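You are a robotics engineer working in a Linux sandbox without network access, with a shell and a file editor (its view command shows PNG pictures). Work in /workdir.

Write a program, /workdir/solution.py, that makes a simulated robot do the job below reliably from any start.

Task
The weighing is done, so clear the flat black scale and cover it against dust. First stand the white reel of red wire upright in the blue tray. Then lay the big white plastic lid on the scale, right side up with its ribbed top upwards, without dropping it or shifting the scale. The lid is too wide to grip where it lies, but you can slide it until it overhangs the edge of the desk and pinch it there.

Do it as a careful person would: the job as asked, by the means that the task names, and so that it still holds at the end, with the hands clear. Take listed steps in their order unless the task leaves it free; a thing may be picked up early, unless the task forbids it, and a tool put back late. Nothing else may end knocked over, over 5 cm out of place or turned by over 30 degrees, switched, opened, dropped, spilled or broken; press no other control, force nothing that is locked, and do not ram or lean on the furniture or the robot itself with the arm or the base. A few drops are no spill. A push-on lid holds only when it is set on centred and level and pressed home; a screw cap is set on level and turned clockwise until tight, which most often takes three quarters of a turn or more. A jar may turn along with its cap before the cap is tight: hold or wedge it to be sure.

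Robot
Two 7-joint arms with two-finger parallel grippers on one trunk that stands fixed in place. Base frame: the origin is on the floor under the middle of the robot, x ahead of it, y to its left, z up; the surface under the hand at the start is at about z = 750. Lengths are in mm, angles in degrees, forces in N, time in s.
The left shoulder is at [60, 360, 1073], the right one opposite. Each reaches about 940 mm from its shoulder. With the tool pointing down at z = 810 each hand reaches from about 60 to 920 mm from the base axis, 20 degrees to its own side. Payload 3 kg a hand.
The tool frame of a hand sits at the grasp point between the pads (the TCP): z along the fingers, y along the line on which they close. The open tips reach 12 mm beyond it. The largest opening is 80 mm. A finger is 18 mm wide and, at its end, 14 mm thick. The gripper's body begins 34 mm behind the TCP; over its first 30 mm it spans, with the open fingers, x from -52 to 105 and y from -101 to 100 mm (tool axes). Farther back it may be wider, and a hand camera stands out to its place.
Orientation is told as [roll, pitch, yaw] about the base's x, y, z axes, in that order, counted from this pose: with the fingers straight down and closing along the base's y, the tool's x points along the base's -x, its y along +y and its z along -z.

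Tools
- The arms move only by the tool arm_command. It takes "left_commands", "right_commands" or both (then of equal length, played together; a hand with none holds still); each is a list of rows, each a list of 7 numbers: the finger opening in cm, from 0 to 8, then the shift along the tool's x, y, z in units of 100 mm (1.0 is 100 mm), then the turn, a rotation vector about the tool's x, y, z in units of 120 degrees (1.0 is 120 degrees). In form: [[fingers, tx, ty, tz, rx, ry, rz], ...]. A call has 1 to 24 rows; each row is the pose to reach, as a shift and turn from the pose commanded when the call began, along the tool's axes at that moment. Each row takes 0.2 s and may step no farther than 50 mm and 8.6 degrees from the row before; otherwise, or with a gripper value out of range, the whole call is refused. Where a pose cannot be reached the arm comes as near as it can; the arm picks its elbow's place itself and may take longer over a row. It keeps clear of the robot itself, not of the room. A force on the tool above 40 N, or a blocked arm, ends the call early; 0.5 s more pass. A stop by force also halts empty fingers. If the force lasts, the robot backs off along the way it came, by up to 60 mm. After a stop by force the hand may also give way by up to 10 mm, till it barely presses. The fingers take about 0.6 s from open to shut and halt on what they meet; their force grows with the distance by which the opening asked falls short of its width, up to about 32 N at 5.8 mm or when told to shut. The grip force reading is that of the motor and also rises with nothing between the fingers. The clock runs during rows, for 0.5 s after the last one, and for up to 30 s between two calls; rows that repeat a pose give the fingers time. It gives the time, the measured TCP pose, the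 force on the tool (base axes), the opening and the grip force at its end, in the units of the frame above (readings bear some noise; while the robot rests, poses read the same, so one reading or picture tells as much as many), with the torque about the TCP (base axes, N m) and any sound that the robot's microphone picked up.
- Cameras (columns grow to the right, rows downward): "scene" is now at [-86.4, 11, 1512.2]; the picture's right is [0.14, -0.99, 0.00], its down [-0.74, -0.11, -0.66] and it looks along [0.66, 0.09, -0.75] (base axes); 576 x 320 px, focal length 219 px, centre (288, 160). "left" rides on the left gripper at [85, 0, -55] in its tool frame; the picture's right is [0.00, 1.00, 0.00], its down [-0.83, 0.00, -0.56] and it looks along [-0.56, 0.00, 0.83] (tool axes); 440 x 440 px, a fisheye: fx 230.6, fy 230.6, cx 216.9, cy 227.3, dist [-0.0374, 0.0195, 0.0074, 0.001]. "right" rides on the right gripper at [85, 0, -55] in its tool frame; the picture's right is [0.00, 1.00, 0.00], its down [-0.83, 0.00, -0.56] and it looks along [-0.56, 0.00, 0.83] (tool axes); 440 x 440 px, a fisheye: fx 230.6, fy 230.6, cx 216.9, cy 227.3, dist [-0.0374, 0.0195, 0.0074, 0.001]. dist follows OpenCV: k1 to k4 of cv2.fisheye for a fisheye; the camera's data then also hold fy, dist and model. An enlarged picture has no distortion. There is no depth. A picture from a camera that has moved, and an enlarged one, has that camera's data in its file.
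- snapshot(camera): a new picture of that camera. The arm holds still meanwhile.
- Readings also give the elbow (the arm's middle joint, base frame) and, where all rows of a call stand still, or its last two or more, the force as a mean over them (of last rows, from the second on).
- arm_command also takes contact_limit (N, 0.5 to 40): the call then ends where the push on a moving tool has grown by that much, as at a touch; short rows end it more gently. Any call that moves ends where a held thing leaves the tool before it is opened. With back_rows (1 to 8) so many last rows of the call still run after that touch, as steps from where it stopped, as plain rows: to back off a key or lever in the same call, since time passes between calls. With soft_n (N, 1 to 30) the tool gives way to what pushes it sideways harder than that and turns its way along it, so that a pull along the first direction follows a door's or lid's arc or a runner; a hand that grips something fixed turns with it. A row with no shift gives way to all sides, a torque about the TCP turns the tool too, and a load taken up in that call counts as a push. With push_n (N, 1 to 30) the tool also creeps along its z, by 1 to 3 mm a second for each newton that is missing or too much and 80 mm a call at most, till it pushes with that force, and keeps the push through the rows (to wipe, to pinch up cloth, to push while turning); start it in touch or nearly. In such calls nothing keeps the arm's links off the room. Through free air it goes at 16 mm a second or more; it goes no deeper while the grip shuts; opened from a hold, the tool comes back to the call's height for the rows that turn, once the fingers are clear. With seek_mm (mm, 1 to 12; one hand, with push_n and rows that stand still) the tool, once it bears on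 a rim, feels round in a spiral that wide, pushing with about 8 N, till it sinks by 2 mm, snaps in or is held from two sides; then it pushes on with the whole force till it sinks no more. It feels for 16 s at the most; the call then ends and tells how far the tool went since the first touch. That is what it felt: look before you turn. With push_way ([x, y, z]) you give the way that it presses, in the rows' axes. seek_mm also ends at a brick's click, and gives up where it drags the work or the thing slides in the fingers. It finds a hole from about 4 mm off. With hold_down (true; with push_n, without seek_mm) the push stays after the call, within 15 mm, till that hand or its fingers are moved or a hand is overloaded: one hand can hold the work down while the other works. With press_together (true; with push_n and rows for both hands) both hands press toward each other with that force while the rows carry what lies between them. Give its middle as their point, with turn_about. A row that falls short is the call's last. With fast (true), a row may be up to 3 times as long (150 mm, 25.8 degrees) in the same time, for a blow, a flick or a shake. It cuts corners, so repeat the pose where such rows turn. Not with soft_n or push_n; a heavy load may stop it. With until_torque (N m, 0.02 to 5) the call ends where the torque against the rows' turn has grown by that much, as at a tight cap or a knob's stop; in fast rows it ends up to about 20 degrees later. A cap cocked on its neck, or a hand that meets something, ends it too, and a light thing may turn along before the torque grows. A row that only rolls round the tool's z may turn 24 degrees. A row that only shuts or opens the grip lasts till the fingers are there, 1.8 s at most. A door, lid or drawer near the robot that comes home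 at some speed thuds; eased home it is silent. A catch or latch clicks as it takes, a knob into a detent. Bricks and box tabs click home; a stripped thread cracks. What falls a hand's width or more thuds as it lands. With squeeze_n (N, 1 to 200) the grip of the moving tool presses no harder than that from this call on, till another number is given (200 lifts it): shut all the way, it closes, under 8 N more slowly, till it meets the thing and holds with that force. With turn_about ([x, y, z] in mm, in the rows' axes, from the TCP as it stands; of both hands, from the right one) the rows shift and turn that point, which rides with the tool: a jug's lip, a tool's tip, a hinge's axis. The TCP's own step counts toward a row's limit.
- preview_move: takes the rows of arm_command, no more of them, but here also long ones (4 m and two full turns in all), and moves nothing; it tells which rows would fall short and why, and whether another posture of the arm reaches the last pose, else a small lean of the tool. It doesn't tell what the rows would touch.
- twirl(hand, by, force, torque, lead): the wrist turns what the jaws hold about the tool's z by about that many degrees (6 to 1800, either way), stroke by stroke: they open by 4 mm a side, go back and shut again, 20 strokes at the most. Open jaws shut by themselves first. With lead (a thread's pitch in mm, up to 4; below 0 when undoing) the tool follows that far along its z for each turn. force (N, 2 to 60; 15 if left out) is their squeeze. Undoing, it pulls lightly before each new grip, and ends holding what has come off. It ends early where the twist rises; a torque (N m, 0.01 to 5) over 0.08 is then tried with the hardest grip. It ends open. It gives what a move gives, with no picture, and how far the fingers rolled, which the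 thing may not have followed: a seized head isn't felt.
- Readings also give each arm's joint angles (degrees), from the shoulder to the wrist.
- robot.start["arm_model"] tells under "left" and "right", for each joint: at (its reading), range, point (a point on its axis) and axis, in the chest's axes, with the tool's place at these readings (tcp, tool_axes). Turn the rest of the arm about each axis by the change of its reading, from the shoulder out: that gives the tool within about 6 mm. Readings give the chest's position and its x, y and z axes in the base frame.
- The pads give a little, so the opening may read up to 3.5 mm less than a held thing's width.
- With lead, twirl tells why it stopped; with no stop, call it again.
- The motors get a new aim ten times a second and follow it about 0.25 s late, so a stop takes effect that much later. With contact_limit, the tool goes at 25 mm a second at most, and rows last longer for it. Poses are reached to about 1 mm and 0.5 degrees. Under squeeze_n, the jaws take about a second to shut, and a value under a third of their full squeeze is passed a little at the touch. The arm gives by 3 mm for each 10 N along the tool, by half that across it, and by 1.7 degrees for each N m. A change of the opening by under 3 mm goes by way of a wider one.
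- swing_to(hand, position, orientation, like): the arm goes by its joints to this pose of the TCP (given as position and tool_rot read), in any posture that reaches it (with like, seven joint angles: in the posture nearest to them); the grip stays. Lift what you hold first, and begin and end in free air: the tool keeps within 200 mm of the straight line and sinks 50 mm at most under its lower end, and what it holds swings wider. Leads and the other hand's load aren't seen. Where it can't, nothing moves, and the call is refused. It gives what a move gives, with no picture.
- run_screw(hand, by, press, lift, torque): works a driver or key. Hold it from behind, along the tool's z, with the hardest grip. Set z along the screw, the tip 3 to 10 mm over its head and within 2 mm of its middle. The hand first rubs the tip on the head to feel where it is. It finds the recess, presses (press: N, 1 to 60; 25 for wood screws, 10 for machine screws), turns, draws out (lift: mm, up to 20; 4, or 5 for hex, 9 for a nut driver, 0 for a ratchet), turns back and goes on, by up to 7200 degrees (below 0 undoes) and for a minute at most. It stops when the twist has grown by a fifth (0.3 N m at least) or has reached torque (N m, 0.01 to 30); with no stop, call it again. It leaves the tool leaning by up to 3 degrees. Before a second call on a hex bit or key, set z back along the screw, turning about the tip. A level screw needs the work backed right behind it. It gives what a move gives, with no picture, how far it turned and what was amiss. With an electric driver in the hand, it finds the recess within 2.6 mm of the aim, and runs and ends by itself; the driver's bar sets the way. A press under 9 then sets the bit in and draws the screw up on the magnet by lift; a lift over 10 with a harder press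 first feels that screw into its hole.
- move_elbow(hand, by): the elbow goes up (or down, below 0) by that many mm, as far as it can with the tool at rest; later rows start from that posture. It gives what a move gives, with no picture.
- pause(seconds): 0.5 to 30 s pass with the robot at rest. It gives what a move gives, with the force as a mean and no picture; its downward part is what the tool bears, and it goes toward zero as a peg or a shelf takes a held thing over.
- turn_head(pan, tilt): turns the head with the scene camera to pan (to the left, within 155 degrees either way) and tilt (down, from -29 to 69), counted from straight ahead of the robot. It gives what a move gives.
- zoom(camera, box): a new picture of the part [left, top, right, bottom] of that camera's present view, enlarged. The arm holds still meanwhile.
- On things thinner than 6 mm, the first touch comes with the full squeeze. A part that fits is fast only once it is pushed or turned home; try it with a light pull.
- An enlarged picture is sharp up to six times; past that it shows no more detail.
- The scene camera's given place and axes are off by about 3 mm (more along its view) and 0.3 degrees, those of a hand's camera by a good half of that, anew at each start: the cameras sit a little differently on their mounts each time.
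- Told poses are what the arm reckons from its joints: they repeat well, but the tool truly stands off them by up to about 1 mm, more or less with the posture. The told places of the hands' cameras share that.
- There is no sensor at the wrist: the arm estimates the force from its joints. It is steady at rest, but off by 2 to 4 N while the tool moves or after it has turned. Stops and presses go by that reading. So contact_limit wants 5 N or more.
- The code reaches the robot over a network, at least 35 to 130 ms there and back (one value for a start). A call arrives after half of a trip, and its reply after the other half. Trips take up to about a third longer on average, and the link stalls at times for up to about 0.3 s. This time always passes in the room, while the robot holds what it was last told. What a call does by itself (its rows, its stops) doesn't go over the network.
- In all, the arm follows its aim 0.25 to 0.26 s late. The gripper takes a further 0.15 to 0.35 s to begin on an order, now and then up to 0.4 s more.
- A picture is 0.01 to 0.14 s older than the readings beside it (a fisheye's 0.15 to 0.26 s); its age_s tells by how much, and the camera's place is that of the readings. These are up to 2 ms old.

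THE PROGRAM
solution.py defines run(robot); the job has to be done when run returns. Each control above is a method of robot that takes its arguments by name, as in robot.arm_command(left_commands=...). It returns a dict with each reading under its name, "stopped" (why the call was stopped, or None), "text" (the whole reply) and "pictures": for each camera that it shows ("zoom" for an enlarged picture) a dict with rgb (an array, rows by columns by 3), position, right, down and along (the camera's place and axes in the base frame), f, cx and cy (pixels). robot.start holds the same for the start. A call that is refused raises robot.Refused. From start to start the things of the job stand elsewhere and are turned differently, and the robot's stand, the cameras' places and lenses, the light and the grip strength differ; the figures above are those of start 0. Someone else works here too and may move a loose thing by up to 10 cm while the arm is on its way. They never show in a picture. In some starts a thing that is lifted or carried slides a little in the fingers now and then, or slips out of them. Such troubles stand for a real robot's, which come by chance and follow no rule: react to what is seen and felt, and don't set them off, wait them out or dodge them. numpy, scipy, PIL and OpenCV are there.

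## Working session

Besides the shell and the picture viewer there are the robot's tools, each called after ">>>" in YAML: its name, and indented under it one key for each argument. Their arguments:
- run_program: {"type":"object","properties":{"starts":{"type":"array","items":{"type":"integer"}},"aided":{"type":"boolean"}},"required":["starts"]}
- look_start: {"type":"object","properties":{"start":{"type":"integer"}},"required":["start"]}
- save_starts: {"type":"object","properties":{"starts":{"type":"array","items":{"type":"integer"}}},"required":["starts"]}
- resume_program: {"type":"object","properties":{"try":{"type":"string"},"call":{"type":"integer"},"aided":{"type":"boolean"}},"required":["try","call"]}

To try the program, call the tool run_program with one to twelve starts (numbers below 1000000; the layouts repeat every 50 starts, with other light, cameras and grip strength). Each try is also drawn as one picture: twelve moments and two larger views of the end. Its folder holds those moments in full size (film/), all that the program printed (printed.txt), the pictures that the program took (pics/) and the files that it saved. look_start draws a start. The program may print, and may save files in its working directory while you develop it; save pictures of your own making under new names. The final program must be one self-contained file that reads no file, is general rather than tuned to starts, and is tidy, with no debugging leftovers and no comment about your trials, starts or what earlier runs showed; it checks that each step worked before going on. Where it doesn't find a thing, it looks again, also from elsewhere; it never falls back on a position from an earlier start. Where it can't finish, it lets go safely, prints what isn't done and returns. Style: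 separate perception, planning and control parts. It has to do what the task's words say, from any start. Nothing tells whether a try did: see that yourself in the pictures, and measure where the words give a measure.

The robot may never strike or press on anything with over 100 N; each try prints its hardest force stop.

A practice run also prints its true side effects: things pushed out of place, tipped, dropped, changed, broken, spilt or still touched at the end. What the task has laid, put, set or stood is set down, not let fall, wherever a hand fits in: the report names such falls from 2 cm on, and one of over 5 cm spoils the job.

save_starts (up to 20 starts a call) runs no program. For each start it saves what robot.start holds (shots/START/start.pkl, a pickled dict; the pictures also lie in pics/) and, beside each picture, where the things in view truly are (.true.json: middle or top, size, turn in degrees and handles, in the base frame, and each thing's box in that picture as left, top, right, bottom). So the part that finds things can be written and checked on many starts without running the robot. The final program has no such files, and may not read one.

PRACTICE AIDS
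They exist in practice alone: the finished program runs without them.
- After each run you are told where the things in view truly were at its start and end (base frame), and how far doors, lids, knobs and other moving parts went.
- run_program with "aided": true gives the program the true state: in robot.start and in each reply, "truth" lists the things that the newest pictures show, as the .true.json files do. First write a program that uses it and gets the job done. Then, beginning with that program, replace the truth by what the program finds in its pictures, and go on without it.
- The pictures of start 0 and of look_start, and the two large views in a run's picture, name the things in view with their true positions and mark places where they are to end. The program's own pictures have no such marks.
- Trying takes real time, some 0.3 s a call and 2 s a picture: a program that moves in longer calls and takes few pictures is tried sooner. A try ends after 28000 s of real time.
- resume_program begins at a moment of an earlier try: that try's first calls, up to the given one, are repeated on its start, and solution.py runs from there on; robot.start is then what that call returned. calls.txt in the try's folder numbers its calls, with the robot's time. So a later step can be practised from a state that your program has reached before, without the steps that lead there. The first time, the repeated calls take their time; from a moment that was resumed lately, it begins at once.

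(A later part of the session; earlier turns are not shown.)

```bash
cd /workdir; ls runs; ls runs/027_start29; grep -rl "heard" runs/*/log.txt runs/*/printed.txt 2>/dev/null; grep -rh "heard" runs/*/log.txt | cut -c1-260
```

```text
002_start1
004_start0
005_start0
006_start0
007_start0
008_start0
009_start0
010_start0
011_start0
012_start0
013_start19
013_start9
014_start19
015_start19
016_start19
017_start19
018_start19
019_start19
020_start19
021_start19
022_start22
022_start29
022_start8
022_start9
023_start8
024_start8
025_start8
026_start8
027_start10
027_start22
027_start29
027_start8
028_start29
029_start29
calls.txt
film
film.png
log.txt
pics
printed.txt
solution.py
runs/022_start22/log.txt
runs/027_start22/log.txt
runs/027_start29/log.txt
runs/016_start19/printed.txt
runs/017_start19/printed.txt
runs/022_start22/printed.txt
runs/027_start22/printed.txt
runs/027_start29/printed.txt
82 t158 feel<centre_lid<cover_scale r [399.3, 139.0, 767.8] w79.8 g0 F[-0.3, 0.3, 0.5] q[54, 37, 1, 113, -1, 28, 56]  heard: click
102 t175 feel<centre_lid<cover_scale r [399.0, 132.7, 768.0] w80.0 g0 F[0.6, -0.5, 0.2] q[54, 37, 0, 114, 0, 28, 56]  heard: click
106 t192 feel<centre_lid<cover_scale r [444.2, 232.7, 768.4] w80.0 g0 F[0.1, 1.2, -0.7] q[56, 51, 0, 86, 0, 42, 57]  heard: click
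```

```bash
cd /workdir; cat runs/027_start29/log.txt | cut -c1-250 | tail -75; cat dev/e2.py
```

```text
47 t74 slide_lid<shove_lid<slide_lid_out l [596.8, 112.2, 769.8] w80.0 g0 F[-0.6, 3.2, -0.3] q[2, 39, 21, 115, -27, 30, -53] | r [594.9, -304.3, 769.9] w80.0 g0 F[2.6, -3.1, -0.3] q[8, 30, -1, 128, 2, 21, -79]  
48 t79 slide_lid<shove_lid<slide_lid_out l [714.7, 68.3, 770.7] w80.0 g0 F[3.1, 1.2, -1.4] q[2, 57, 28, 81, -32, 48, -95] | r [446.9, -252.0, 769.4] w80.0 g0 F[-0.1, -4.4, 0.0] q[27, 19, -8, 153, 16, 8, -39]  
49 t80 move<shove_lid<slide_lid_out l [722.9, 75.3, 769.6] w80.0 g0 F[0.7, -2.4, 0.1] q[2, 58, 27, 79, -31, 49, -96] | r [439.2, -259.5, 769.5] w80.0 g0 F[1.7, 0.1, 0.0] q[26, 18, -7, 154, 16, 7, -41]  
50 t82 move<rise<slide_lid_out l [723.1, 74.9, 899.9] w80.0 g0 F[2.9, -1.4, -1.4] q[-1, 46, 32, 82, -26, 59, -98] | r [438.7, -260.0, 899.5] w80.0 g0 F[0.4, -1.1, -1.2] q[32, -8, -18, 157, -5, 29, -25]  
51 t87 move<slide_lid_out<cover_scale l [625.3, 267.9, 1079.6] w80.0 g0 F[-1.0, 1.6, 0.6] q[-7, 4, 16, 112, -1, 63, 10]  
52 t90 move<views_over<find_lid r [600.7, -92.3, 1079.9] w80.0 g0 F[0.7, -1.1, -1.6] q[36, 9, -10, 105, 2, 65, 25]  
53 snapshot right look<views_over<find_lid
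     lid ([579.0, -91.1, 751.2], 94.2, 'tilt 0.6 seen 1.00 sup 1.00 spr 0.37') ('TRUE', [580.0, -92.0, 762.0], -86.0, 0, [750.0, 773.0])
54 t93 move<shove_lid<slide_lid_out l [427.3, 67.7, 900.0] w80.0 g0 F[-0.3, -0.1, 0.8] q[7, 4, 30, 143, -3, 33, 0] | r [730.5, -250.8, 899.7] w80.0 g0 F[1.4, 0.0, -2.4] q[25, 35, -19, 96, 14, 50, 41]  
55 t95 move<shove_lid<slide_lid_out l [427.4, 68.1, 804.8] w80.0 g0 F[-1.1, 1.2, 2.1] q[11, 20, 23, 141, -22, 20, 13] | r [730.5, -250.2, 805.0] w80.0 g0 F[1.8, -1.7, -1.9] q[23, 44, -16, 95, 17, 42, 40]  
56 snapshot left look<lid_is_unmoved<shove_lid
57 snapshot right look<lid_is_unmoved<shove_lid
     touchfit [-1.5  2.1  3.9] seen 0.30 sup 0.87 spr 0.72
58 t97 feel<shove_lid<slide_lid_out l [427.2, 67.9, 769.9] w80.0 g0 F[0.8, -0.1, -1.1] q[15, 26, 18, 140, -27, 16, 17] | r [730.9, -250.5, 769.7] w80.0 g0 F[-1.2, -0.5, 0.0] q[22, 48, -15, 93, 17, 39, 39]  
59 snapshot left look<lid_is_unmoved<shove_lid
60 snapshot right look<lid_is_unmoved<shove_lid
     touchfit [-4.3  3.6  5.1] seen 0.23 sup 0.83 spr 0.95
61 t99 move<shove_lid<slide_lid_out l [437.3, 58.6, 769.7] w80.0 g0 F[-1.3, 0.9, 0.7] q[15, 27, 18, 137, -27, 18, 17] | r [721.0, -241.3, 770.2] w80.0 g0 F[-0.3, 0.8, -0.5] q[23, 47, -15, 96, 17, 38, 40]  
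62 t101 slide_lid<shove_lid<slide_lid_out l [423.0, 115.3, 770.4] w80.0 g0 F[-0.1, 0.2, -1.4] q[10, 23, 17, 145, -30, 14, 10] | r [679.0, -209.9, 769.9] w80.0 g0 F[1.0, -0.3, -0.4] q[29, 43, -15, 105, 19, 34, 47]  
63 t102 move<shove_lid<slide_lid_out l [414.2, 124.1, 770.3] w80.0 g0 F[0.9, -2.1, -2.2] q[10, 22, 16, 147, -30, 12, 10] | r [688.1, -218.6, 770.0] w80.0 g0 F[-0.5, 0.7, 0.0] q[28, 43, -15, 103, 19, 35, 46]  
64 t104 move<rise<slide_lid_out l [414.0, 124.8, 899.7] w80.0 g0 F[-0.1, -0.2, -1.6] q[-1, -3, 35, 151, 3, 31, -14] | r [687.7, -218.8, 899.0] w80.0 g0 F[0.6, -0.1, -1.8] q[31, 29, -20, 105, 13, 46, 50]  
65 t107 move<slide_lid_out<cover_scale l [625.6, 268.5, 1079.7] w80.0 g0 F[-0.9, -0.3, -1.1] q[-13, 4, 22, 112, -2, 63, 10]  
66 t109 move<views_over<find_lid r [569.9, -47.3, 1080.2] w80.0 g0 F[0.1, 0.5, 1.1] q[41, 8, -10, 106, 1, 65, 30]  
67 snapshot right look<views_over<find_lid
     lid ([547.9, -52.5, 752.0], 90.8, 'tilt 0.5 seen 1.00 sup 1.00 spr 0.38') ('TRUE', [550.0, -53.0, 762.0], -89.0, 0, [750.0, 773.0])
68 t112 move<pinch_lid<cover_scale l [449.7, 540.0, 1099.7] w80.0 g0 F[-0.6, -0.1, -1.1] q[-29, -22, 4, 137, 1, 64, -26]  
69 t114 move<pinch_lid<cover_scale r [449.6, -101.0, 949.8] w80.0 g0 F[-1.0, 0.7, 0.2] q[41, -3, -8, 142, 0, 40, 34]  
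70 t119 reach<pinch_lid<cover_scale r [340.2, 39.9, 899.6] w80.0 g0 F[-0.4, -0.7, 3.0] q[70, 14, 3, 143, -99, 71, -112]  
71 t123 move<views_over<find_lid l [567.4, -52.0, 1079.6] w80.0 g0 F[2.3, 1.1, -1.1] q[3, 23, 43, 92, -17, 71, 49]  
72 snapshot left look<views_over<find_lid
     lid ([549.0, -55.3, 750.7], 91.0, 'tilt 0.4 seen 1.00 sup 1.00 spr 0.37') ('TRUE', [550.0, -53.0, 762.0], -89.0, 0, [750.0, 773.0])
73 t125 move<pinch_lid<cover_scale r [400.7, -75.8, 842.3] w80.0 g0 F[-1.1, 0.7, 2.8] q[54, 9, -7, 152, -131, 41, -104]  
74 t126 move<views_over<find_lid l [568.2, -55.1, 1079.8] w80.0 g0 F[0.3, 2.0, -0.6] q[3, 24, 43, 91, -17, 71, 49]  
75 snapshot left look<views_over<find_lid
     lid ([548.8, -55.2, 750.2], 91.0, 'tilt 0.7 seen 1.00 sup 0.98 spr 0.38') ('TRUE', [550.0, -53.0, 762.0], -89.0, 0, [750.0, 773.0])
76 t127 move<pinch_lid<cover_scale r [400.6, -75.6, 843.9] w80.0 g0 F[-1.0, -0.7, 1.9] q[54, 9, -7, 152, -130, 41, -105]  
77 t130 feel<pinch_lid<cover_scale r [401.2, -74.6, 773.8] w80.0 g0 F[0.7, 1.1, 0.8] q[58, 23, -8, 147, -135, 46, -94]  
78 t132 move<pinch_lid<cover_scale r [420.0, -74.9, 774.1] w80.0 g0 F[0.0, -0.9, 1.3] q[64, 35, -7, 147, -131, 77, -85]  
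79 t138 grip<pinch_lid<cover_scale r [420.2, -75.0, 773.6] w14.8 g8 F[0.4, 0.7, 0.4] q[64, 35, -7, 147, -131, 78, -85]  
80 t139 grip<pinch_lid<cover_scale r [420.4, -74.9, 774.0] w14.2 g27 F[-0.4, -1.2, 0.5] q[64, 35, -7, 147, -130, 78, -85]  
81 t141 move<move_lid<carry_lid r [420.3, -75.0, 800.1] w9.3 g31 F[-0.8, -0.5, 1.4] q[66, 32, -7, 149, -129, 81, -85]  
82 t143 move<move_lid<carry_lid r [419.9, -75.0, 826.1] w8.1 g31 F[-0.5, 1.5, -3.0] q[67, 29, -7, 151, -128, 85, -86]  
83 t144 move<views_over<find_lid l [568.3, -55.2, 1079.8] w80.0 g0 F[0.3, 1.2, -0.2] q[3, 24, 43, 91, -17, 71, 49]  
84 snapshot left look<views_over<find_lid
     lid ([545.5, -50.4, 794.1], 92.7, 'tilt 5.9 seen 1.00 sup 0.98 spr 0.36') ('TRUE', [547.0, -49.0, 805.0], -87.0, 6, [778.0, 833.0])
85 t148 move<move_lid<carry_lid r [430.7, 214.8, 827.3] w8.1 g31 F[0.6, -0.2, -1.8] q[70, 49, 1, 103, -111, 78, -115]  
86 t151 move<views_over<find_lid l [576.4, 233.3, 1079.9] w80.0 g0 F[-0.9, 0.8, -2.8] q[-19, -3, 32, 120, 2, 62, 12]  
87 snapshot left look<views_over<find_lid
     lid ([556.8, 234.0, 795.1], 89.9, 'tilt 6.1 seen 1.00 sup 0.98 spr 0.35') ('TRUE', [559.0, 235.0, 806.0], -90.0, 6, [778.0, 835.0])
88 t153 move<move_lid<lay_lid_down r [440.9, 214.3, 815.4] w8.1 g31 F[-0.6, -0.7, -0.3] q[69, 50, 1, 102, -112, 75, -115]  
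89 t154 move<move_lid<lay_lid_down r [438.0, 215.0, 801.4] w8.7 g30 F[-0.4, -0.3, 1.9] q[69, 52, 1, 100, -111, 74, -115]  
90 t156 move<move_lid<lay_lid_down r [434.4, 214.4, 788.9] w9.6 g31 F[0.4, -1.5, 4.0] q[68, 52, 1, 100, -111, 73, -115]  
91 t157 move<move_lid<lay_lid_down r [431.0, 214.8, 781.7] w10.7 g31 F[0.1, 0.5, 3.3] q[68, 52, 2, 100, -110, 72, -116]  
92 t163 ease_open<lay_lid_down<cover_scale r [431.1, 214.4, 782.0] w51.0 g0 F[0.5, -1.6, 1.2] q[68, 53, 2, 100, -110, 72, -116]  
93 t165 grip<lay_lid_down<cover_scale r [431.1, 214.4, 782.0] w80.0 g0 F[-0.3, -1.6, 1.3] q[68, 53, 2, 100, -110, 72, -116]  
94 t166 move<views_over<find_lid l [576.6, 233.9, 1079.8] w80.0 g0 F[-1.4, 0.2, -3.1] q[-19, -3, 32, 120, 2, 62, 12]  
95 snapshot left look<views_over<find_lid
     lid ([553.8, 234.5, 753.2], 90.5, 'tilt 0.4 seen 1.00 sup 0.98 spr 0.37') ('TRUE', [555.0, 236.0, 764.0], -89.0, 1, [751.0, 778.0])
96 t168 move<lay_lid_down<cover_scale r [406.6, 214.2, 775.3] w80.0 g0 F[1.5, 0.2, 0.6] q[58, 45, 9, 103, -98, 50, -129]  
97 t170 move<lay_lid_down<cover_scale r [405.9, 214.2, 860.8] w80.0 g0 F[1.3, 0.3, -1.4] q[56, 34, 10, 109, -93, 50, -136]  
98 t173 move<point_right_hand_down<centre_lid l [449.7, 540.6, 1100.2] w80.0 g0 F[-1.1, 0.7, -2.2] q[-32, -22, 6, 137, 2, 64, -27]  
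99 t175 move<point_right_hand_down<centre_lid r [349.9, 59.3, 900.2] w80.0 g0 F[0.0, 0.4, 1.3] q[59, 13, 11, 140, -96, 61, -119]  
100 t180 reach<point_right_hand_down<centre_lid r [406.3, 99.9, 949.7] w80.0 g0 F[0.2, 1.4, -1.7] q[53, 13, 0, 120, 0, 46, 53]  
101 t182 move<views_over<find_lid r [537.8, 191.4, 1080.2] w80.0 g0 F[1.5, 0.9, -0.7] q[49, 35, 0, 66, 0, 78, 49]  
102 snapshot right look<views_over<find_lid
     lid ([553.6, 236.7, 754.5], 90.6, 'tilt 0.7 seen 1.00 sup 1.00 spr 0.34') ('TRUE', [555.0, 236.0, 764.0], -89.0, 1, [751.0, 778.0])
103 t184 move<centre_lid<cover_scale r [378.4, 235.2, 900.7] w80.0 g0 F[1.2, -0.4, -1.3] q[61, 32, 0, 97, 0, 49, 62]  
104 t186 move<centre_lid<cover_scale r [378.4, 235.1, 803.6] w80.0 g0 F[0.9, 1.8, -0.7] q[61, 42, 0, 96, 0, 40, 62]  
105 t188 feel<centre_lid<cover_scale r [378.7, 235.8, 768.7] w80.0 g0 F[0.2, -1.0, -0.7] q[61, 46, 0, 95, 0, 37, 62]  
106 t192 feel<centre_lid<cover_scale r [444.2, 232.7, 768.4] w80.0 g0 F[0.1, 1.2, -0.7] q[56, 51, 0, 86, 0, 42, 57]  heard: click
107 t193 move<centre_lid<cover_scale r [427.2, 233.8, 768.5] w80.0 g0 F[-0.6, -0.8, -0.5] q[57, 50, 0, 88, 0, 41, 58]  
108 t195 move<rise<centre_lid r [428.0, 232.8, 901.0] w80.0 g0 F[0.4, 0.2, -0.3] q[57, 36, 0, 90, 0, 52, 58]  
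109 t197 move<views_over<find_lid r [564.2, 167.1, 1080.5] w80.0 g0 F[-2.0, 0.3, 0.7] q[46, 35, -1, 66, 0, 78, 46]  
110 snapshot right look<views_over<find_lid
     lid ([602.0, 232.7, 754.0], 89.7, 'tilt 0.9 seen 1.00 sup 1.00 spr 0.32') ('TRUE', [603.0, 232.0, 764.0], -90.0, 1, [750.0, 778.0])
def run(robot):
    j=Job(robot); a=j.arms
    j.scale=Pose.level(609,269,750,90); j.edge=Pose.level(450,269,750,0); j.tray=Pose.level(890,0,750,90); j.lid=Pose.level(603,233,750,90)
    a.rise(CLEAR_Z)
    # pull back slowly from the far side
    p=down_hand([603+150+22,150,768]); a.move(left=down_hand([603+150+22,233,900])); 
    p=down_hand([603+150+22,233,768]); a.feel(left=p,force=8,step=5)
    for i in range(19): a.feel(left=a.aim['left'].shifted([-3,0,0]),force=12,step=1.5); print([l for l in a.reading['text'].split('\n') if 'heard' in l],end='')
    a.rise(CLEAR_Z); j.lid=Pose.level(560,233,750,90)
    j.pinch_lid(); print(a.reading['text'][-200:])
    hand=a.aim['right']; yaw=bearing(hand.rotation[:,2])
    j.move_lid(*(carrying_hand(hand.at_height(750+h).position,yaw) for h in (50,80)),step=8); print(a.reading['text'][-100:])
    j.move_lid(carrying_hand(a.aim['right'].position+[0,-200,0],yaw),step=15)
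    a.move(left=vantage('left',[600,330])); a.look('left')
```

```bash
cd /workdir; for r in 016_start19 017_start19 018_start19 019_start19 020_start19 021_start19; do echo == $r; tail -25 runs/$r/printed.txt | cut -c1-220; tail -22 runs/$r/solution.py | cut -c1-200; done; cat shots/29/pics/000_scene.true.json | head -c 3500
```

```text
== 016_start19
 right t 92.9 [354.2, 245.1, 814.6] [86.1, 0.0, -79.3] F [-3.9, 0.9, -0.6] T [-0.17, 0.44, -0.14] w 8.6 26.3 q [78, 49, 1, 103, -108, 77, -115] stop None
   LID  [481.0, 275.0, 786.0] -88.0 tilt 9 [752.0, 821.0]
 right t 94.5 [349.5, 245.8, 800.5] [84.5, 0.1, -79.6] F [-2.6, 1.1, 3.8] T [-0.17, -0.68, -0.24] w 9.3 25.8 q [77, 51, 1, 102, -107, 76, -115] stop None
   LID  [476.0, 275.0, 778.0] -88.0 tilt 6 [750.0, 807.0]
 right t 96.3 [341.7, 244.9, 785.3] [83.0, 0.0, -79.5] F [-3.3, 1.2, 3.9] T [-0.23, -0.97, -0.1] w 10.5 25.9 q [77, 52, 2, 101, -107, 76, -115] stop None
   LID  [468.0, 275.0, 771.0] -88.0 tilt 3 [750.0, 792.0]
 right t 97.9 [335.4, 245.4, 774.7] [80.6, -0.2, -79.6] F [-3.3, -1.4, 5.7] T [-0.15, -0.58, -0.03] w 11.6 26.2 q [77, 53, 3, 101, -106, 74, -115] stop None
   LID  [461.0, 275.0, 766.0] -88.0 tilt 1 [751.0, 781.0]
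 right t 98.9 [335.6, 245.5, 770.9] [80.7, -0.2, -79.6] F [-3.5, -0.1, 7.4] T [-0.06, -0.52, -0.07] w 11.8 26.1 q [77, 53, 3, 101, -106, 74, -115] stop None heard: click
   LID  [461.0, 275.0, 764.0] -88.0 tilt 0 [752.0, 777.0]
 right t 102.4 [335.3, 245.1, 770.7] [81.2, -0.3, -80.0] F [-3.38, -0.22, 2.82] T [-0.24, 0.05, 0.03] w 70.3 0.1 q [77, 53, 2, 100, -105, 75, -115] stop None
   LID  [461.0, 276.0, 765.0] -87.0 tilt 0 [751.0, 778.0]
 right t 103.5 [321.3, 244.7, 765.6] [79.0, 0.1, -79.5] F [-3.9, 1.1, 0.0] T [-0.02, -0.16, -0.26] w 70.3 0.0 q [77, 53, 3, 101, -105, 74, -115] stop None
   LID  [461.0, 276.0, 765.0] -87.0 tilt 0 [751.0, 778.0]
 right t 106.1 [321.3, 49.8, 766.1] [78.7, 0.2, -79.4] F [-3.6, 1.2, 1.2] T [-0.06, -0.1, -0.43] w 70.3 0.1 q [77, 38, 0, 136, -112, 77, -94] stop None
   LID  [461.0, 276.0, 765.0] -87.0 tilt 0 [751.0, 778.0]
 right t 107.5 [321.4, 29.7, 880.2] [74.8, 0.1, -89.9] F [-3.2, 1.4, 1.5] T [-0.22, -0.08, -0.37] w 70.3 0.0 q [74, 16, 2, 144, -97, 72, -109] stop None
   LID  [461.0, 276.0, 765.0] -87.0 tilt 0 [751.0, 778.0]
 right t 109.3 [329.7, -130.3, 860.4] [74.9, 0.2, -89.9] F [-4.2, 0.7, 0.9] T [-0.24, -0.24, -0.11] w 70.3 0.0 q [68, 8, -1, 167, -111, 72, -94] stop None
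 left t 113.1 [298.0, 273.1, 907.8] [0.0, 0.2, 0.2] F [0.5, 1.2, 1.5] T [-0.15, 0.18, -0.06] w 79.6 0.1 q [-37, -98, 80, 173, 81, 99, -30] stop None left hand out of reach, approached as far as the arm can: row 8 (row 8:
 left t 113.9 [299.3, 272.9, 898.6] [-0.1, 0.3, 0.2] F [-0.8, 0.5, 1.3] T [-0.22, -0.13, 0.12] w 79.6 0.0 q [-36, -98, 83, 173, 84, 99, -30] stop None left hand out of reach, approached as far as the arm can: row 1 (row 
 left t 122.1 [347.1, 276.2, 784.2] [-1.8, 0.7, -0.8] F [0.5, 0.4, 5.2] T [-0.3, 0.31, 0.08] w 79.6 0.5 q [-55, -78, 106, 163, 103, 76, -40] stop stopped in row 11 (left hand): the force on the tool passed its limit at 4
   LID  [464.0, 277.0, 764.0] -87.0 tilt 1 [749.0, 780.0]
   LID  [455.0, 274.0, 765.0] -89.0 tilt 1 [751.0, 778.0]
   LID  [455.0, 274.0, 765.0] -89.0 tilt 1 [751.0, 778.0]
    p0=b.cmd['right'][0]
    b.move('right',p0+[0,0,45],pinchR(psi,5),step=8); b.show('right'); b.lid()
    b.move('right',p0+[0,0,62],pinchR(psi,1),step=8,hold=1); b.show('right'); b.lid()
    b.move('left',[s[0]+10,s[1]-50,1080]); b.note(robot.snapshot(camera='left'))
    ty=s[1]-off
    b.move('right',[xe+5,ty,p0[2]+62],step=20,hold=1); b.show('right'); b.lid(); b.note(robot.snapshot(camera='left'))
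    for x,z,pitch in ((5,815,4),(0,800,7),(-8,785,9),(-14,774,11),(-14,770,11)):
        b.move('right',[xe+x,ty,z],pinchR(psi,pitch),step=4,turn=1,hold=1); b.show('right'); b.lid()
    b.note(robot.snapshot(camera='left'))
    b.move('right',grip=70,hold=4); b.show('right'); b.lid(); b.note(robot.snapshot(camera='left'))
    xl=max(322,xe-14-40)
    b.move('right',[xl,ty,766],step=10); b.show('right'); b.lid()
    b.move('right',[xl,s[1]-hy-40,766],step=20); b.show('right'); b.lid()
    b.move('right',[xl,s[1]-hy-60,880],pinchR(0,15),step=30); b.show('right'); c,_=b.lid()
    b.move('right',[330,-130,860],pinchR(0,15),step=30); b.show('right')
    b.note(robot.snapshot(camera='left')); b.note(robot.snapshot(camera='scene'))
    D=rot_of([0,0,0])
    b.move('left',[c[0]-hx-25,c[1],900],D); b.show('left')
    b.move('left',[c[0]-hx-25,c[1],770],D,step=20); b.show('left')
    b.move('left',[s[0]-hx-9,c[1],770],D,step=4,hold=2); b.show('left'); b.lid()
    b.shift('left',[-12,0,0]); b.shift('left',[0,0,100]);  b.lid()
    b.move('left',[s[0]+10,s[1],1080]); b.note(robot.snapshot(camera='left')); b.note(robot.snapshot(camera='scene')); b.lid()
== 017_start19
   BTN 0.7
 right t 102.7 [336.3, 238.9, 779.6] [78.7, -0.1, -81.2] F [-2.97, -1.09, 4.15] T [-0.18, 0.17, 0.0] w 34.9 0.1 q [74, 51, 5, 102, -105, 74, -116] stop None heard: click
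   LID  [459.0, 264.0, 765.0] -88.0 tilt 1 [751.0, 778.0]
   BTN 0.7
 right t 103.7 [336.4, 238.9, 779.6] [78.7, -0.1, -81.2] F [-3.4, -0.6, 4.6] T [-0.18, 0.13, -0.07] w 38.9 0.0 q [74, 51, 5, 102, -105, 74, -116] stop None
   LID  [459.0, 264.0, 765.0] -88.0 tilt 1 [751.0, 778.0]
   BTN 0.7
 right t 104.7 [336.4, 238.9, 779.6] [78.7, -0.1, -81.2] F [-3.29, -0.56, 4.63] T [-0.23, 0.21, 0.0] w 42.9 0.0 q [74, 51, 5, 102, -105, 74, -116] stop None
   LID  [459.0, 264.0, 765.0] -88.0 tilt 1 [751.0, 778.0]
 right t 106.3 [336.4, 238.9, 779.6] [78.7, -0.1, -81.2] F [-3.23, -0.59, 4.87] T [-0.2, 0.16, -0.1] w 79.9 0.0 q [74, 51, 5, 102, -105, 74, -116] stop None
   LID  [459.0, 264.0, 765.0] -88.0 tilt 1 [751.0, 778.0]
 right t 108.2 [310.9, 239.4, 771.7] [54.8, 0.1, -80.9] F [-1.0, 1.6, 0.3] T [-0.4, -0.35, -0.21] w 79.9 0.1 q [65, 45, 12, 105, -95, 55, -127] stop None
   LID  [459.0, 264.0, 765.0] -88.0 tilt 1 [751.0, 778.0]
 right t 110.0 [310.5, 238.4, 859.8] [54.8, 0.1, -80.9] F [-2.5, 1.2, 1.0] T [-0.21, -0.26, -0.43] w 79.9 0.0 q [63, 33, 14, 111, -89, 55, -134] stop None
   LID  [459.0, 264.0, 765.0] -88.0 tilt 1 [751.0, 778.0]
 right t 111.6 [349.3, 59.3, 899.6] [64.8, 0.3, -89.8] F [-2.5, 2.3, 2.5] T [-0.34, 0.08, -0.42] w 79.9 0.1 q [60, 13, 10, 140, -96, 60, -119] stop None
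 left t 114.1 [450.0, 561.0, 1098.7] [0.6, 0.6, 1.0] F [0.4, 1.0, 1.4] T [-0.19, 0.06, 0.06] w 79.6 0.0 q [-8, -20, -16, 135, -7, 65, -20] stop None
 right t 119.0 [400.2, 99.9, 949.8] [0.1, 0.1, 0.2] F [-3.1, 1.8, -0.6] T [-0.16, -0.24, -0.02] w 79.9 0.2 q [54, 12, -1, 121, 0, 46, 53] stop None
   LID  [459.0, 264.0, 765.0] -88.0 tilt 1 [751.0, 778.0]
 right t 120.7 [284.4, 264.4, 879.3] [-0.2, 0.1, 0.0] F [-2.3, -0.5, -1.6] T [0.04, -0.15, 0.07] w 79.9 0.1 q [69, 33, 1, 100, 0, 46, 70] stop None
 right t 122.5 [284.7, 264.1, 768.4] [-0.2, -0.1, -0.3] F [-2.3, 0.7, -0.2] T [-0.03, -0.08, 0.13] w 79.9 0.1 q [69, 45, 1, 98, -1, 36, 71] stop None
 right t 126.7 [345.8, 264.7, 768.3] [-0.2, -0.1, -0.2] F [-3.6, -0.08, -1.91] T [-0.24, -0.27, -0.02] w 79.9 0.3 q [64, 48, 0, 91, -1, 39, 66] stop None
   LID  [504.0, 260.0, 765.0] -90.0 tilt 1 [751.0, 778.0]
   LID  [504.0, 260.0, 765.0] -90.0 tilt 1 [751.0, 778.0]
   LID  [504.0, 260.0, 765.0] -90.0 tilt 1 [751.0, 778.0]
        btn(b.move('right',[xe+x,ty,z],pinchR(psi,pitch),step=4,turn=1,hold=1)); b.show('right'); b.lid()
    w=b.last['right_width']
    for k in range(1,9):
        btn(b.move('right',grip=w+4*k)); b.show('right'); b.lid()
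    b.move('right',grip=80,hold=2); b.show('right'); c,_=b.lid()
    ex=c[0]-hx
    b.move('right',[ex+2,ty,772],H,step=5,turn=4); b.show('right'); b.lid()
    b.move('right',[ex+2,ty,860],H,step=15); b.show('right'); b.lid()
    b.move('right',[350,60,900],pinchR(0,25)); b.show('right')
    b.note(robot.snapshot(camera='left'))
    b.move('left',[450,560,1100]); b.show('left')
    A=Arm(robot.start,'right') if 'arm_model' in robot.start else None
    D=rot_of([0,0,0])
    b.swing('right',[400,100,950],D,[55,5,0,130,0,50,55]); b.show('right')
    c,_=b.lid()
    b.move('right',[c[0]-hx-25,c[1],880],D); b.show('right')
    if 'reach' in b.last['text']: return
    b.move('right',[c[0]-hx-25,c[1],768],D,step=20); b.show('right')
    if 'reach' in b.last['text']: return
    b.move('right',[s[0]-6-hx-9,c[1],768],D,step=4,hold=2); b.show('right'); b.lid()
    b.shift('right',[-12,0,0]); b.shift('right',[0,0,100]);  b.lid()
    b.move('right',[s[0]+10,s[1]-50,1080]); b.note(robot.snapshot(camera='right')); b.lid()
== 018_start19
 right t 106.3 [336.3, 238.8, 779.6] [78.7, -0.1, -81.2] F [-3.23, -0.59, 4.87] T [-0.2, 0.16, -0.1] w 79.9 0.1 q [74, 51, 5, 102, -105, 74, -116] stop None
 right t 107.1 [332.0, 239.0, 771.0] [79.3, 0.3, -80.7] F [-2.9, 1.4, 2.8] T [-0.17, 0.24, -0.31] w 79.9 0.1 q [75, 52, 5, 102, -106, 75, -115] stop None
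 right t 107.9 [331.9, 238.8, 778.3] [79.2, 0.3, -80.7] F [-2.3, 2.3, 2.2] T [-0.33, 0.0, -0.49] w 79.9 0.0 q [75, 51, 5, 103, -105, 75, -115] stop None
 right t 113.7 [332.0, 238.9, 778.0] [79.5, 0.2, -80.7] F [-2.14, 1.69, 1.9] T [-0.13, -0.15, -0.18] w 13.2 7.5 q [75, 51, 5, 103, -105, 75, -115] stop None
   LID  [459.0, 264.0, 768.0] -88.0 tilt 2 [751.0, 785.0]
 right t 114.9 [331.7, 238.9, 778.3] [80.2, 0.2, -80.7] F [-2.8, 0.31, 1.89] T [0.01, -0.4, -0.29] w 12.4 25.1 q [75, 52, 5, 102, -106, 76, -115] stop None
   LID  [459.0, 264.0, 768.0] -88.0 tilt 2 [751.0, 785.0]
 right t 116.7 [341.2, 238.8, 817.7] [84.6, 0.2, -80.9] F [-3.8, 1.4, -1.5] T [-0.24, 0.17, -0.46] w 7.9 14.4 q [76, 48, 4, 105, -106, 78, -116] stop None
   LID  [464.0, 274.0, 791.0] -84.0 tilt 8 [758.0, 825.0]
 right t 118.1 [341.6, 239.3, 840.2] [88.9, 0.2, -80.9] F [-3.1, 0.4, -0.8] T [-0.28, 0.31, -0.35] w 7.9 14.0 q [78, 47, 2, 106, -107, 82, -116] stop None
   LID  [466.0, 275.0, 824.0] -84.0 tilt 4 [801.0, 847.0]
   LID  [466.0, -25.0, 823.0] -84.0 tilt 4 [800.0, 846.0]
    for h in offs:
        b.shift(h,[0,0,-16],step=2,contact_limit=5); b.show(h); z[h]=b.pose(h)[0][2]
    b.moves({h:([*(c+r2(a)@o),z[h]-depth],D) for h,o in offs.items()},hold=2); b.show('left'); b.show('right')
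    n=int(max(np.linalg.norm(c1-c)/7,abs(a1-a)/2,2))
    ts=[i/n for i in range(1,n+1)]+[1,1]
    b.play({h:[(np.r_[c+(c1-c)*t+r2(a+(a1-a)*t)@o,z[h]-depth],rot_of([0,0,(a1-a)*t*0])) for t in ts] for h,o in offs.items()}); b.show('left'); b.show('right')
    b.moves({h:(b.cmd[h][0]+[0,0,150],None) for h in offs}); b.lid()
def run(robot):
    b=Bot(robot); s=np.array([510,270,759.]); xe=350; hx,hy=150,180
    b.show('right')
    psi=9.0
    p=b.cmd['right'][0]; P=pinchR(psi,11)
    b.move('right',[p[0]-5,p[1],771],P,grip=80); b.show('right')
    b.move('right',[p[0]-5,p[1],778],P,grip=80); b.show('right')
    b.move('right',grip=0,hold=1,squeeze_n=7); b.show('right'); b.lid()
    b.move('right',grip=0,hold=2,squeeze_n=200); b.show('right'); b.lid()
    p0=b.cmd['right'][0]
    b.move('right',p0+[10,0,40],pinchR(psi,5),step=8); b.show('right'); b.lid()
    b.move('right',p0+[10,0,62],pinchR(psi,1),step=8,hold=1); b.show('right'); b.lid()
    b.shift('right',[0,-300,0],step=20); b.lid()
    b.note(robot.snapshot(camera='left'))
    robot.zoom(camera='left',box=[150,50,350,250])
== 019_start19
1 778.3 [0.2] False [751.0, 780.0]
2 778.5 [0.2] False [751.0, 780.0]
3 778.5 [0.2] False [751.0, 780.0]
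4 778.5 [0.2] False [751.0, 780.0]
5 777.0 [0.3] False [751.0, 779.0]
6 777.2 [0.2] False [751.0, 779.0]
7 777.1 [0.2] False [751.0, 779.0]
8 777.1 [0.2] False [751.0, 779.0]
9 776.2 [0.3] False [751.0, 779.0]
10 776.2 [0.3] False [751.0, 779.0]
11 776.2 [0.3] False [751.0, 779.0]
12 775.4 [0.5] True [751.0, 778.0]
13 775.3 [0.5] False [751.0, 778.0]
14 774.5 [0.7] False [751.0, 778.0]
15 774.5 [0.7] False [751.0, 778.0]
16 774.5 [0.7] False [751.0, 778.0]
17 774.5 [0.7] False [751.0, 778.0]
18 773.6 [0.7] False [751.0, 778.0]
19 773.6 [0.7] False [751.0, 778.0]
20 773.6 [0.7] False [751.0, 778.0]
21 772.3 [0.7] False [751.0, 778.0]
22 772.3 [0.7] False [751.0, 778.0]
23 772.3 [0.7] False [751.0, 778.0]
24 771.5 [0.7] False [751.0, 778.0]
25 771.5 [0.7] False [751.0, 778.0]
    c,yaw=b.lid(); a=(yaw+45)%90-45; c=c[:2]; D=rot_of([0,0,0])
    long_y=abs(((yaw-a)%180)-90)<1
    half=135 if long_y else 112
    offs={'left':np.array([20,half]),'right':np.array([20,-half])}
    b.grip={'left':0,'right':0}
    b.moves({h:([*(c+r2(a)@o),920],D) for h,o in offs.items()}); b.show('left'); b.show('right')
    b.moves({h:([*(c+r2(a)@o),790],D) for h,o in offs.items()}); b.show('left'); b.show('right')
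    z={}
    for h in offs:
        b.shift(h,[0,0,-16],step=2,contact_limit=5); b.show(h); z[h]=b.pose(h)[0][2]
    b.moves({h:([*(c+r2(a)@o),z[h]-depth],D) for h,o in offs.items()},hold=2); b.show('left'); b.show('right')
    n=int(max(np.linalg.norm(c1-c)/7,abs(a1-a)/2,2))
    ts=[i/n for i in range(1,n+1)]+[1,1]
    b.play({h:[(np.r_[c+(c1-c)*t+r2(a+(a1-a)*t)@o,z[h]-depth],rot_of([0,0,(a1-a)*t*0])) for t in ts] for h,o in offs.items()}); b.show('left'); b.show('right')
    b.moves({h:(b.cmd[h][0]+[0,0,150],None) for h in offs}); b.lid()
def run(robot):
    b=Bot(robot)
    def btn(r):
        return [t.get('now') for t in r.get('truth') or [] if 'button' in t['name']]
    for k in range(26):
        r=b.shift('right',[0,0,-0.3],hold=1)
        print(k,r['right_position'][2],btn(r),'click' in r['text'],b.truth['box lid']['foot_top_z'])
== 020_start19
[-0.0] False 23.6 [480.0, 235.0, 781.0] [750.0, 813.0]
[-0.0] False 9.2 [475.0, 235.0, 778.0] [750.0, 806.0]
[-0.0] False 10.4 [466.0, 235.0, 772.0] [750.0, 794.0]
[-0.0] False 11.3 [461.0, 235.0, 769.0] [751.0, 787.0]
[-0.0] False 15.5 [460.0, 235.0, 768.0] [751.0, 785.0]
[-0.0] False 19.8 [460.0, 234.0, 767.0] [751.0, 782.0]
[-0.0] False 23.9 [459.0, 234.0, 766.0] [751.0, 780.0]
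[-0.0] False 27.1 [459.0, 234.0, 765.0] [751.0, 780.0]
[0.0] False 31.2 [459.0, 234.0, 765.0] [751.0, 779.0]
[0.2] False 35.2 [459.0, 234.0, 764.0] [750.0, 778.0]
[0.2] False 39.2 [459.0, 234.0, 764.0] [750.0, 778.0]
[0.2] False 43.2 [459.0, 234.0, 764.0] [750.0, 778.0]
[0.2] False 80.0 [459.0, 234.0, 764.0] [750.0, 778.0]
    b.moves({h:([*(c+r2(a)@o),920],D) for h,o in offs.items()}); b.show('left'); b.show('right')
    b.moves({h:([*(c+r2(a)@o),790],D) for h,o in offs.items()}); b.show('left'); b.show('right')
    z={}
    for h in offs:
        b.shift(h,[0,0,-16],step=2,contact_limit=5); b.show(h); z[h]=b.pose(h)[0][2]
    b.moves({h:([*(c+r2(a)@o),z[h]-depth],D) for h,o in offs.items()},hold=2); b.show('left'); b.show('right')
    n=int(max(np.linalg.norm(c1-c)/7,abs(a1-a)/2,2))
    ts=[i/n for i in range(1,n+1)]+[1,1]
    b.play({h:[(np.r_[c+(c1-c)*t+r2(a+(a1-a)*t)@o,z[h]-depth],rot_of([0,0,(a1-a)*t*0])) for t in ts] for h,o in offs.items()}); b.show('left'); b.show('right')
    b.moves({h:(b.cmd[h][0]+[0,0,150],None) for h in offs}); b.lid()
def run(robot):
    b=Bot(robot); xe=350; psi=9.0
    def btn(r):
        print([t.get('now') for t in r.get('truth') or [] if 'button' in t['name']],'click' in r['text'],r['right_width'],b.truth['box lid']['centre'],b.truth['box lid']['foot_top_z'])
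    ty=239.3-34
    b.move('right',[xe+5,ty,830.5],step=20,hold=1)
    for x,z,pitch in ((5,815,4),(0,800,7),(-8,787,9),(-13,780,11)):
        btn(b.move('right',[xe+x,ty,z],pinchR(psi,pitch),step=4,turn=1,hold=1))
    w=b.last['right_width']
    for k in range(1,9):
        btn(b.move('right',grip=w+4*k))
    btn(b.move('right',grip=80,hold=2))
== 021_start19
Setback: the reel is not in the fingers.
Setback: the reel is not in the fingers.
Setback: the reel is not in the fingers.
Done: the reel stands in the tray and the lid covers the scale.
                if extra or (rep['stopped'] and ('contact_limit' not in kw or '40 N' in rep['stopped'] or 'left' in rep['stopped'].replace('left hand',''))): print('!', s.n, '<'.join(who), (rep['stopp
            else: _log(s.n, name, kw.get('camera',''), '<'.join(who))
            return rep
        return g
_NAMES = {'lid':'box lid','scale':'parts scale','tray':'blue board tray','reel':'red wire reel'}
_locate = locate
def locate(view, shape, guess, radius, least_seen=0.6):
    p = _locate(view, shape, guess, radius, least_seen); T = _TRUTH.get(_NAMES[shape.name])
    f = p and fit_outline([view], shape, p)
    _log('    ', shape.name, p and (p.position.round(1).tolist(), round(p.yaw,1), 'tilt %.1f seen %.2f sup %.2f spr %.2f' % (p.tilt, f.seen, f.support, f.spread)), T and ('TRUE', T['centre'], T['yaw']
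    return p
_edge = locate_desk_edge
def locate_desk_edge(view, scale):
    e = _edge(view, scale); _log('     edge', e and (e.position.round(1).tolist(), round(e.yaw,2))); return e
_fit = fit_outline
def fit_outline(views, shape, pose, slack=None):
    f = _fit(views, shape, pose, slack)
    if len(views) > 1: _log('     touchfit', (f.pose.position-pose.position).round(1), 'seen %.2f sup %.2f spr %.2f' % (f.seen, f.support, f.spread))
    return f
def run(robot):
    try: _run(_Proxy(robot))
    finally: open('log.txt','w').write('\n'.join(_LOG)+'\n')
{"time_s": 0.0, "things": [{"name": "red wire reel", "centre": [610.0, 252.0, 791.0], "size": [66.0, 66.0, 46.0], "yaw": -90.0, "tilt": 0, "foot_top_z": [768.0, 814.0], "box": [204, 158, 223, 177]}, {"name": "blue board tray", "top": [890.0, 0.0, 752.0], "size": [140.0, 100.0], "yaw": -90.0}, {"name": "box lid", "centre": [615.0, -101.0, 762.0], "size": [360.0, 300.0, 24.0], "yaw": -3.0, "tilt": 0, "foot_top_z": [750.0, 773.0], "box": [262, 137, 339, 203]}, {"name": "parts scale", "centre": [610.0, 270.0, 759.0], "size": [170.0, 220.0, 18.0], "yaw": 180.0, "tilt": 0, "foot_top_z": [750.0, 768.0], "box": [180, 156, 238, 190]}, {"name": "parts scale tare button", "centre": [555.0, 356.0, 769.0], "handles": [[555.0, 356.0, 771.0]], "moves": "slides", "axis": [0.0, 0.0, -1.0], "now": -0.0, "shut_open": [0.0, 2.0]}, {"name": "pliers", "centre": [743.0, 518.0, 758.0], "size": [173.0, 40.0, 16.0], "yaw": -84.0, "tilt": 1, "foot_top_z": [748.0, 767.0], "handles": [[746.0, 559.0, 757.0]], "box": [140, 149, 180, 161]}]}
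```

```bash
cd /workdir; head -48 runs/027_start29/log.txt | cut -c1-210; ls runs/027_start29/pics | head -60; cat dev/t7.py | head -30; cat dev/mont.py
```

```text
1 t1 move<survey<run l [519.9, 219.5, 1080.4] w80.0 g0 F[0.3, 1.1, -2.1] q[8, -11, 8, 130, 1, 61, 15] | r [520.1, -199.7, 1080.4] w80.0 g0 F[1.6, -1.1, 0.8] q[16, -10, 2, 129, 0, 61, 18]  
2 snapshot right look<survey<run
     scale ([600.8, 266.3, 757.4], 89.2, 'tilt 0.0 seen 0.79 sup 0.89 spr 0.96') ('TRUE', [610.0, 270.0, 759.0], 180.0, 0, [750.0, 768.0])
     lid ([613.2, -100.9, 752.0], 176.8, 'tilt 0.3 seen 0.96 sup 1.00 spr 0.33') ('TRUE', [615.0, -101.0, 762.0], -3.0, 0, [750.0, 773.0])
     tray None 
3 snapshot left look<survey<run
     tray None 
4 t8 move<survey<run l [680.1, 300.2, 1080.0] w80.0 g0 F[-0.3, 0.6, -1.2] q[3, 12, 2, 100, 0, 66, 5] | r [679.7, -80.0, 1080.2] w80.0 g0 F[-0.3, -0.5, -0.1] q[19, 23, 5, 84, -2, 71, 25]  
5 snapshot right look<survey<run
     tray ([891.7, 0.0, 750.0], 89.6, 'tilt 0.0 seen 1.00 sup 1.00 spr 0.72') ('TRUE', [890.0, 0.0, 761.0], -90.0, 0, [750.0, 772.0])
6 snapshot left look<survey<run
7 t12 move<stand_reel_in_tray<run l [449.8, 540.1, 1100.7] w80.0 g0 F[-1.0, -0.3, -2.4] q[-11, -22, -12, 137, -5, 64, -20]  
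8 t17 reach<find_reel<stand_reel_in_tray r [544.3, 201.0, 911.7] w80.0 g0 F[0.5, -1.2, 1.4] q[25, 38, 21, 102, -52, 9, -141]  
9 snapshot right look<find_reel<stand_reel_in_tray
     reel ([607.8, 251.5, 771.0], 89.2, 'tilt 0.0 seen 1.00 sup 1.00 spr 0.18') ('TRUE', [610.0, 252.0, 791.0], -90.0, 0, [768.0, 814.0])
10 t18 grip<pick_reel<stand_reel_in_tray r [544.5, 200.9, 911.8] w80.0 g0 F[-0.2, -1.2, 1.7] q[25, 38, 21, 102, -52, 9, -141]  
11 t19 move<pick_reel<stand_reel_in_tray r [578.7, 219.5, 853.0] w80.0 g0 F[0.5, -1.8, 1.2] q[28, 50, 18, 90, -53, 9, -140]  
12 snapshot right look<pick_reel<stand_reel_in_tray
     reel ([608.7, 251.5, 769.7], 89.2, 'tilt 0.0 seen 1.00 sup 1.00 spr 0.12') ('TRUE', [610.0, 252.0, 791.0], -90.0, 0, [768.0, 814.0])
13 t23 feel<pick_reel<stand_reel_in_tray r [605.3, 246.8, 798.9] w80.0 g0 F[-0.7, -1.3, 0.0] q[30, 63, 19, 75, -51, 11, -145]  
14 snapshot right look<pick_reel<stand_reel_in_tray
     reel ([608.9, 250.9, 769.5], 89.2, 'tilt 0.0 seen 0.57 sup 1.00 spr 0.16') ('TRUE', [610.0, 252.0, 791.0], -90.0, 0, [768.0, 814.0])
15 t24 grip<pick_reel<stand_reel_in_tray r [605.2, 246.9, 798.8] w48.1 g31 F[-1.2, -0.6, -0.3] q[30, 63, 19, 75, -51, 11, -145]  
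16 t26 move<move_reel<carry_reel r [605.1, 246.5, 820.7] w48.1 g31 F[-0.1, 0.2, -0.8] q[29, 60, 20, 77, -51, 13, -146]  
17 snapshot right look<move_reel<carry_reel
     reel ([608.2, 251.4, 791.8], 89.2, 'tilt 0.0 seen 0.55 sup 0.92 spr 0.19') ('TRUE', [610.0, 252.0, 813.0], -90.0, 0, [790.0, 836.0])
18 t28 move<move_reel<carry_reel r [741.3, 118.5, 820.9] w48.1 g31 F[-1.7, 1.0, -2.1] q[18, 63, 20, 72, -47, 15, -150]  
19 snapshot right look<move_reel<carry_reel
     reel ([745.3, 122.4, 792.0], 76.2, 'tilt 0.0 seen 0.55 sup 0.92 spr 0.19') ('TRUE', [747.0, 123.0, 813.0], -103.0, 0, [790.0, 836.0])
20 t31 move<move_reel<carry_reel r [876.6, -9.0, 820.4] w48.1 g32 F[-1.2, 2.0, -1.6] q[11, 79, 25, 42, -38, 27, -165]  
21 snapshot right look<move_reel<carry_reel
     reel ([880.9, -6.1, 791.7], 64.4, 'tilt 0.0 seen 0.55 sup 0.92 spr 0.19') ('TRUE', [883.0, -6.0, 813.0], -115.0, 0, [789.0, 836.0])
     tray ([888.4, 0.2, 753.5], 90.0, 'tilt 0.0 seen 0.51 sup 1.00 spr 0.20') ('TRUE', [890.0, 0.0, 761.0], -90.0, 0, [750.0, 772.0])
22 t36 feel<set_reel_down<stand_reel_in_tray r [876.7, -9.0, 783.4] w48.1 g31 F[0.2, -0.5, 0.0] q[16, 90, 24, 26, -32, 30, -171] stopped in row 22 (right hand): the force on the tool changed by as much as was a
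23 t38 grip<set_reel_down<stand_reel_in_tray r [876.7, -8.9, 783.5] w80.0 g0 F[-0.4, -0.3, 0.6] q[16, 90, 24, 26, -32, 30, -171]  
24 t40 move<set_reel_down<stand_reel_in_tray r [818.9, -33.6, 873.0] w80.0 g0 F[0.6, -1.0, -0.1] q[3, 57, 24, 77, -47, 17, -150]  
25 t41 move<reach<find_reel r [801.0, -41.3, 893.5] w80.0 g0 F[-0.6, -0.7, 0.9] q[1, 51, 24, 84, -48, 16, -148]  
26 snapshot right look<find_reel<check_reel
     reel ([881.2, -5.8, 754.7], 64.1, 'tilt 0.0 seen 1.00 sup 1.00 spr 0.18') ('TRUE', [883.0, -6.0, 775.0], -115.0, 0, [752.0, 798.0])
27 snapshot right look<check_reel<stand_reel_in_tray
     tray ([887.4, -0.6, 754.5], 89.9, 'tilt 0.0 seen 1.00 sup 1.00 spr 0.19') ('TRUE', [890.0, 0.0, 761.0], -90.0, 0, [750.0, 772.0])
28 t42 move<point_right_hand_down<cover_scale l [449.7, 539.9, 1100.1] w80.0 g0 F[0.2, 0.1, -2.5] q[-11, -22, -12, 137, -5, 64, -20]  
29 t44 move<point_right_hand_down<cover_scale r [650.2, -41.6, 949.5] w80.0 g0 F[1.4, -0.5, 1.1] q[4, 23, 19, 118, -56, 7, -129]  
30 t48 reach<point_right_hand_down<cover_scale r [650.2, -41.1, 950.2] w80.0 g0 F[2.0, -0.5, 0.3] q[31, 28, -3, 97, 2, 54, 27]  
31 t50 move<views_over<find_lid r [633.0, -101.6, 1079.8] w80.0 g0 F[1.2, -0.3, -1.0] q[28, 13, -4, 99, 1, 67, 23]  
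32 snapshot right look<views_over<find_lid
     lid ([613.3, -100.7, 751.0], 176.7, 'tilt 0.3 seen 1.00 sup 0.99 spr 0.30') ('TRUE', [615.0, -101.0, 762.0], -3.0, 0, [750.0, 773.0])
33 t53 move<views_over<measure_scale l [620.7, 266.0, 1080.2] w80.0 g0 F[-1.1, 0.3, -1.0] q[3, 3, 6, 113, 0, 63, 9]  
000_left.json
000_left.png
000_right.json
000_right.png
000_scene.json
000_scene.png
002_right.json
002_right.png
003_left.json
003_left.png
006_right.json
006_right.png
007_left.json
007_left.png
011_right.json
011_right.png
015_right.json
015_right.png
017_right.json
017_right.png
021_right.json
021_right.png
024_right.json
024_right.png
026_right.json
026_right.png
032_right.json
032_right.png
033_right.json
033_right.png
040_right.json
040_right.png
042_left.json
042_left.png
045_left.json
045_left.png
047_left.json
047_left.png
051_left.json
051_left.png
052_right.json
052_right.png
054_left.json
054_left.png
055_right.json
055_right.png
067_right.json
067_right.png
071_left.json
071_left.png
072_right.json
072_right.png
074_left.json
074_left.png
075_right.json
075_right.png
084_right.json
084_right.png
091_left.json
091_left.png
import sys,time; sys.path.insert(0,'/workdir/dev')
from lib import *
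rng=np.random.default_rng(int(sys.argv[1]) if len(sys.argv)>1 else 0)
from collections import Counter
C=Counter(); t0=time.time(); n=0
for k in range(150):
    xs,ys=rng.choice([510,560,610]),rng.choice([170,220,270])
    scale=Pose.level(xs,ys,750,90); edge=Pose.level(xs-160,ys,750,0); tray=Pose.level(xs+280,ys-270,750,90)
    lid=Pose.level(xs+rng.uniform(-55,60),ys+rng.uniform(-480,-290),750,rng.choice([0,90,90])+rng.uniform(-28,28))
    if gap(lid,SCALE,scale)<8 or gap(lid,TRAY,tray)<5: continue
    spot=pinch_spot(scale,edge); seq=''; l0=lid
    for i in range(8):
        if can_pinch(lid,edge,7) and -14<lid.position[1]-spot.position[1]<30: break
        P=plan_shove(lid,spot,scale,tray); n+=1
        if P: lid=lid.carried(P['right'][1],P['right'][-2]); seq+='S'
        else: p=plan_drag(lid,spot,scale,tray); lid=lid.carried(p[0],p[-1]); seq+='D'
        lid=Pose.level(*(lid.position+rng.normal(0,1.5,3))[:2],750,lid.yaw+rng.normal(0,.7))
    C[seq]+=1
    if len(seq)>3: print(xs,ys,(l0.position-scale.position).round(),round(l0.yaw),seq,(lid.position-spot.position).round(),round(lid.yaw))
print(C,(time.time()-t0)/n)
import sys,cv2,numpy as np,glob
fs=sys.argv[1:]; H=400
ims=[cv2.imread(f) for f in fs]
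ims=[cv2.resize(i,(int(i.shape[1]*H/i.shape[0]),H),interpolation=cv2.INTER_CUBIC) for i in ims]
for i,f in zip(ims,fs): cv2.putText(i,f.split('/')[-1],(3,14),0,0.5,(0,255,255),1)
rows=[[]]
for i in ims:
    if sum(x.shape[1] for x in rows[-1])+i.shape[1]>1750: rows.append([])
    rows[-1].append(i)
rows=[np.hstack(r) for r in rows]; W=max(r.shape[1] for r in rows)
cv2.imwrite('/workdir/dev/m.png',np.vstack([np.pad(r,((0,0),(0,W-r.shape[1]),(0,0))) for r in rows]))
```

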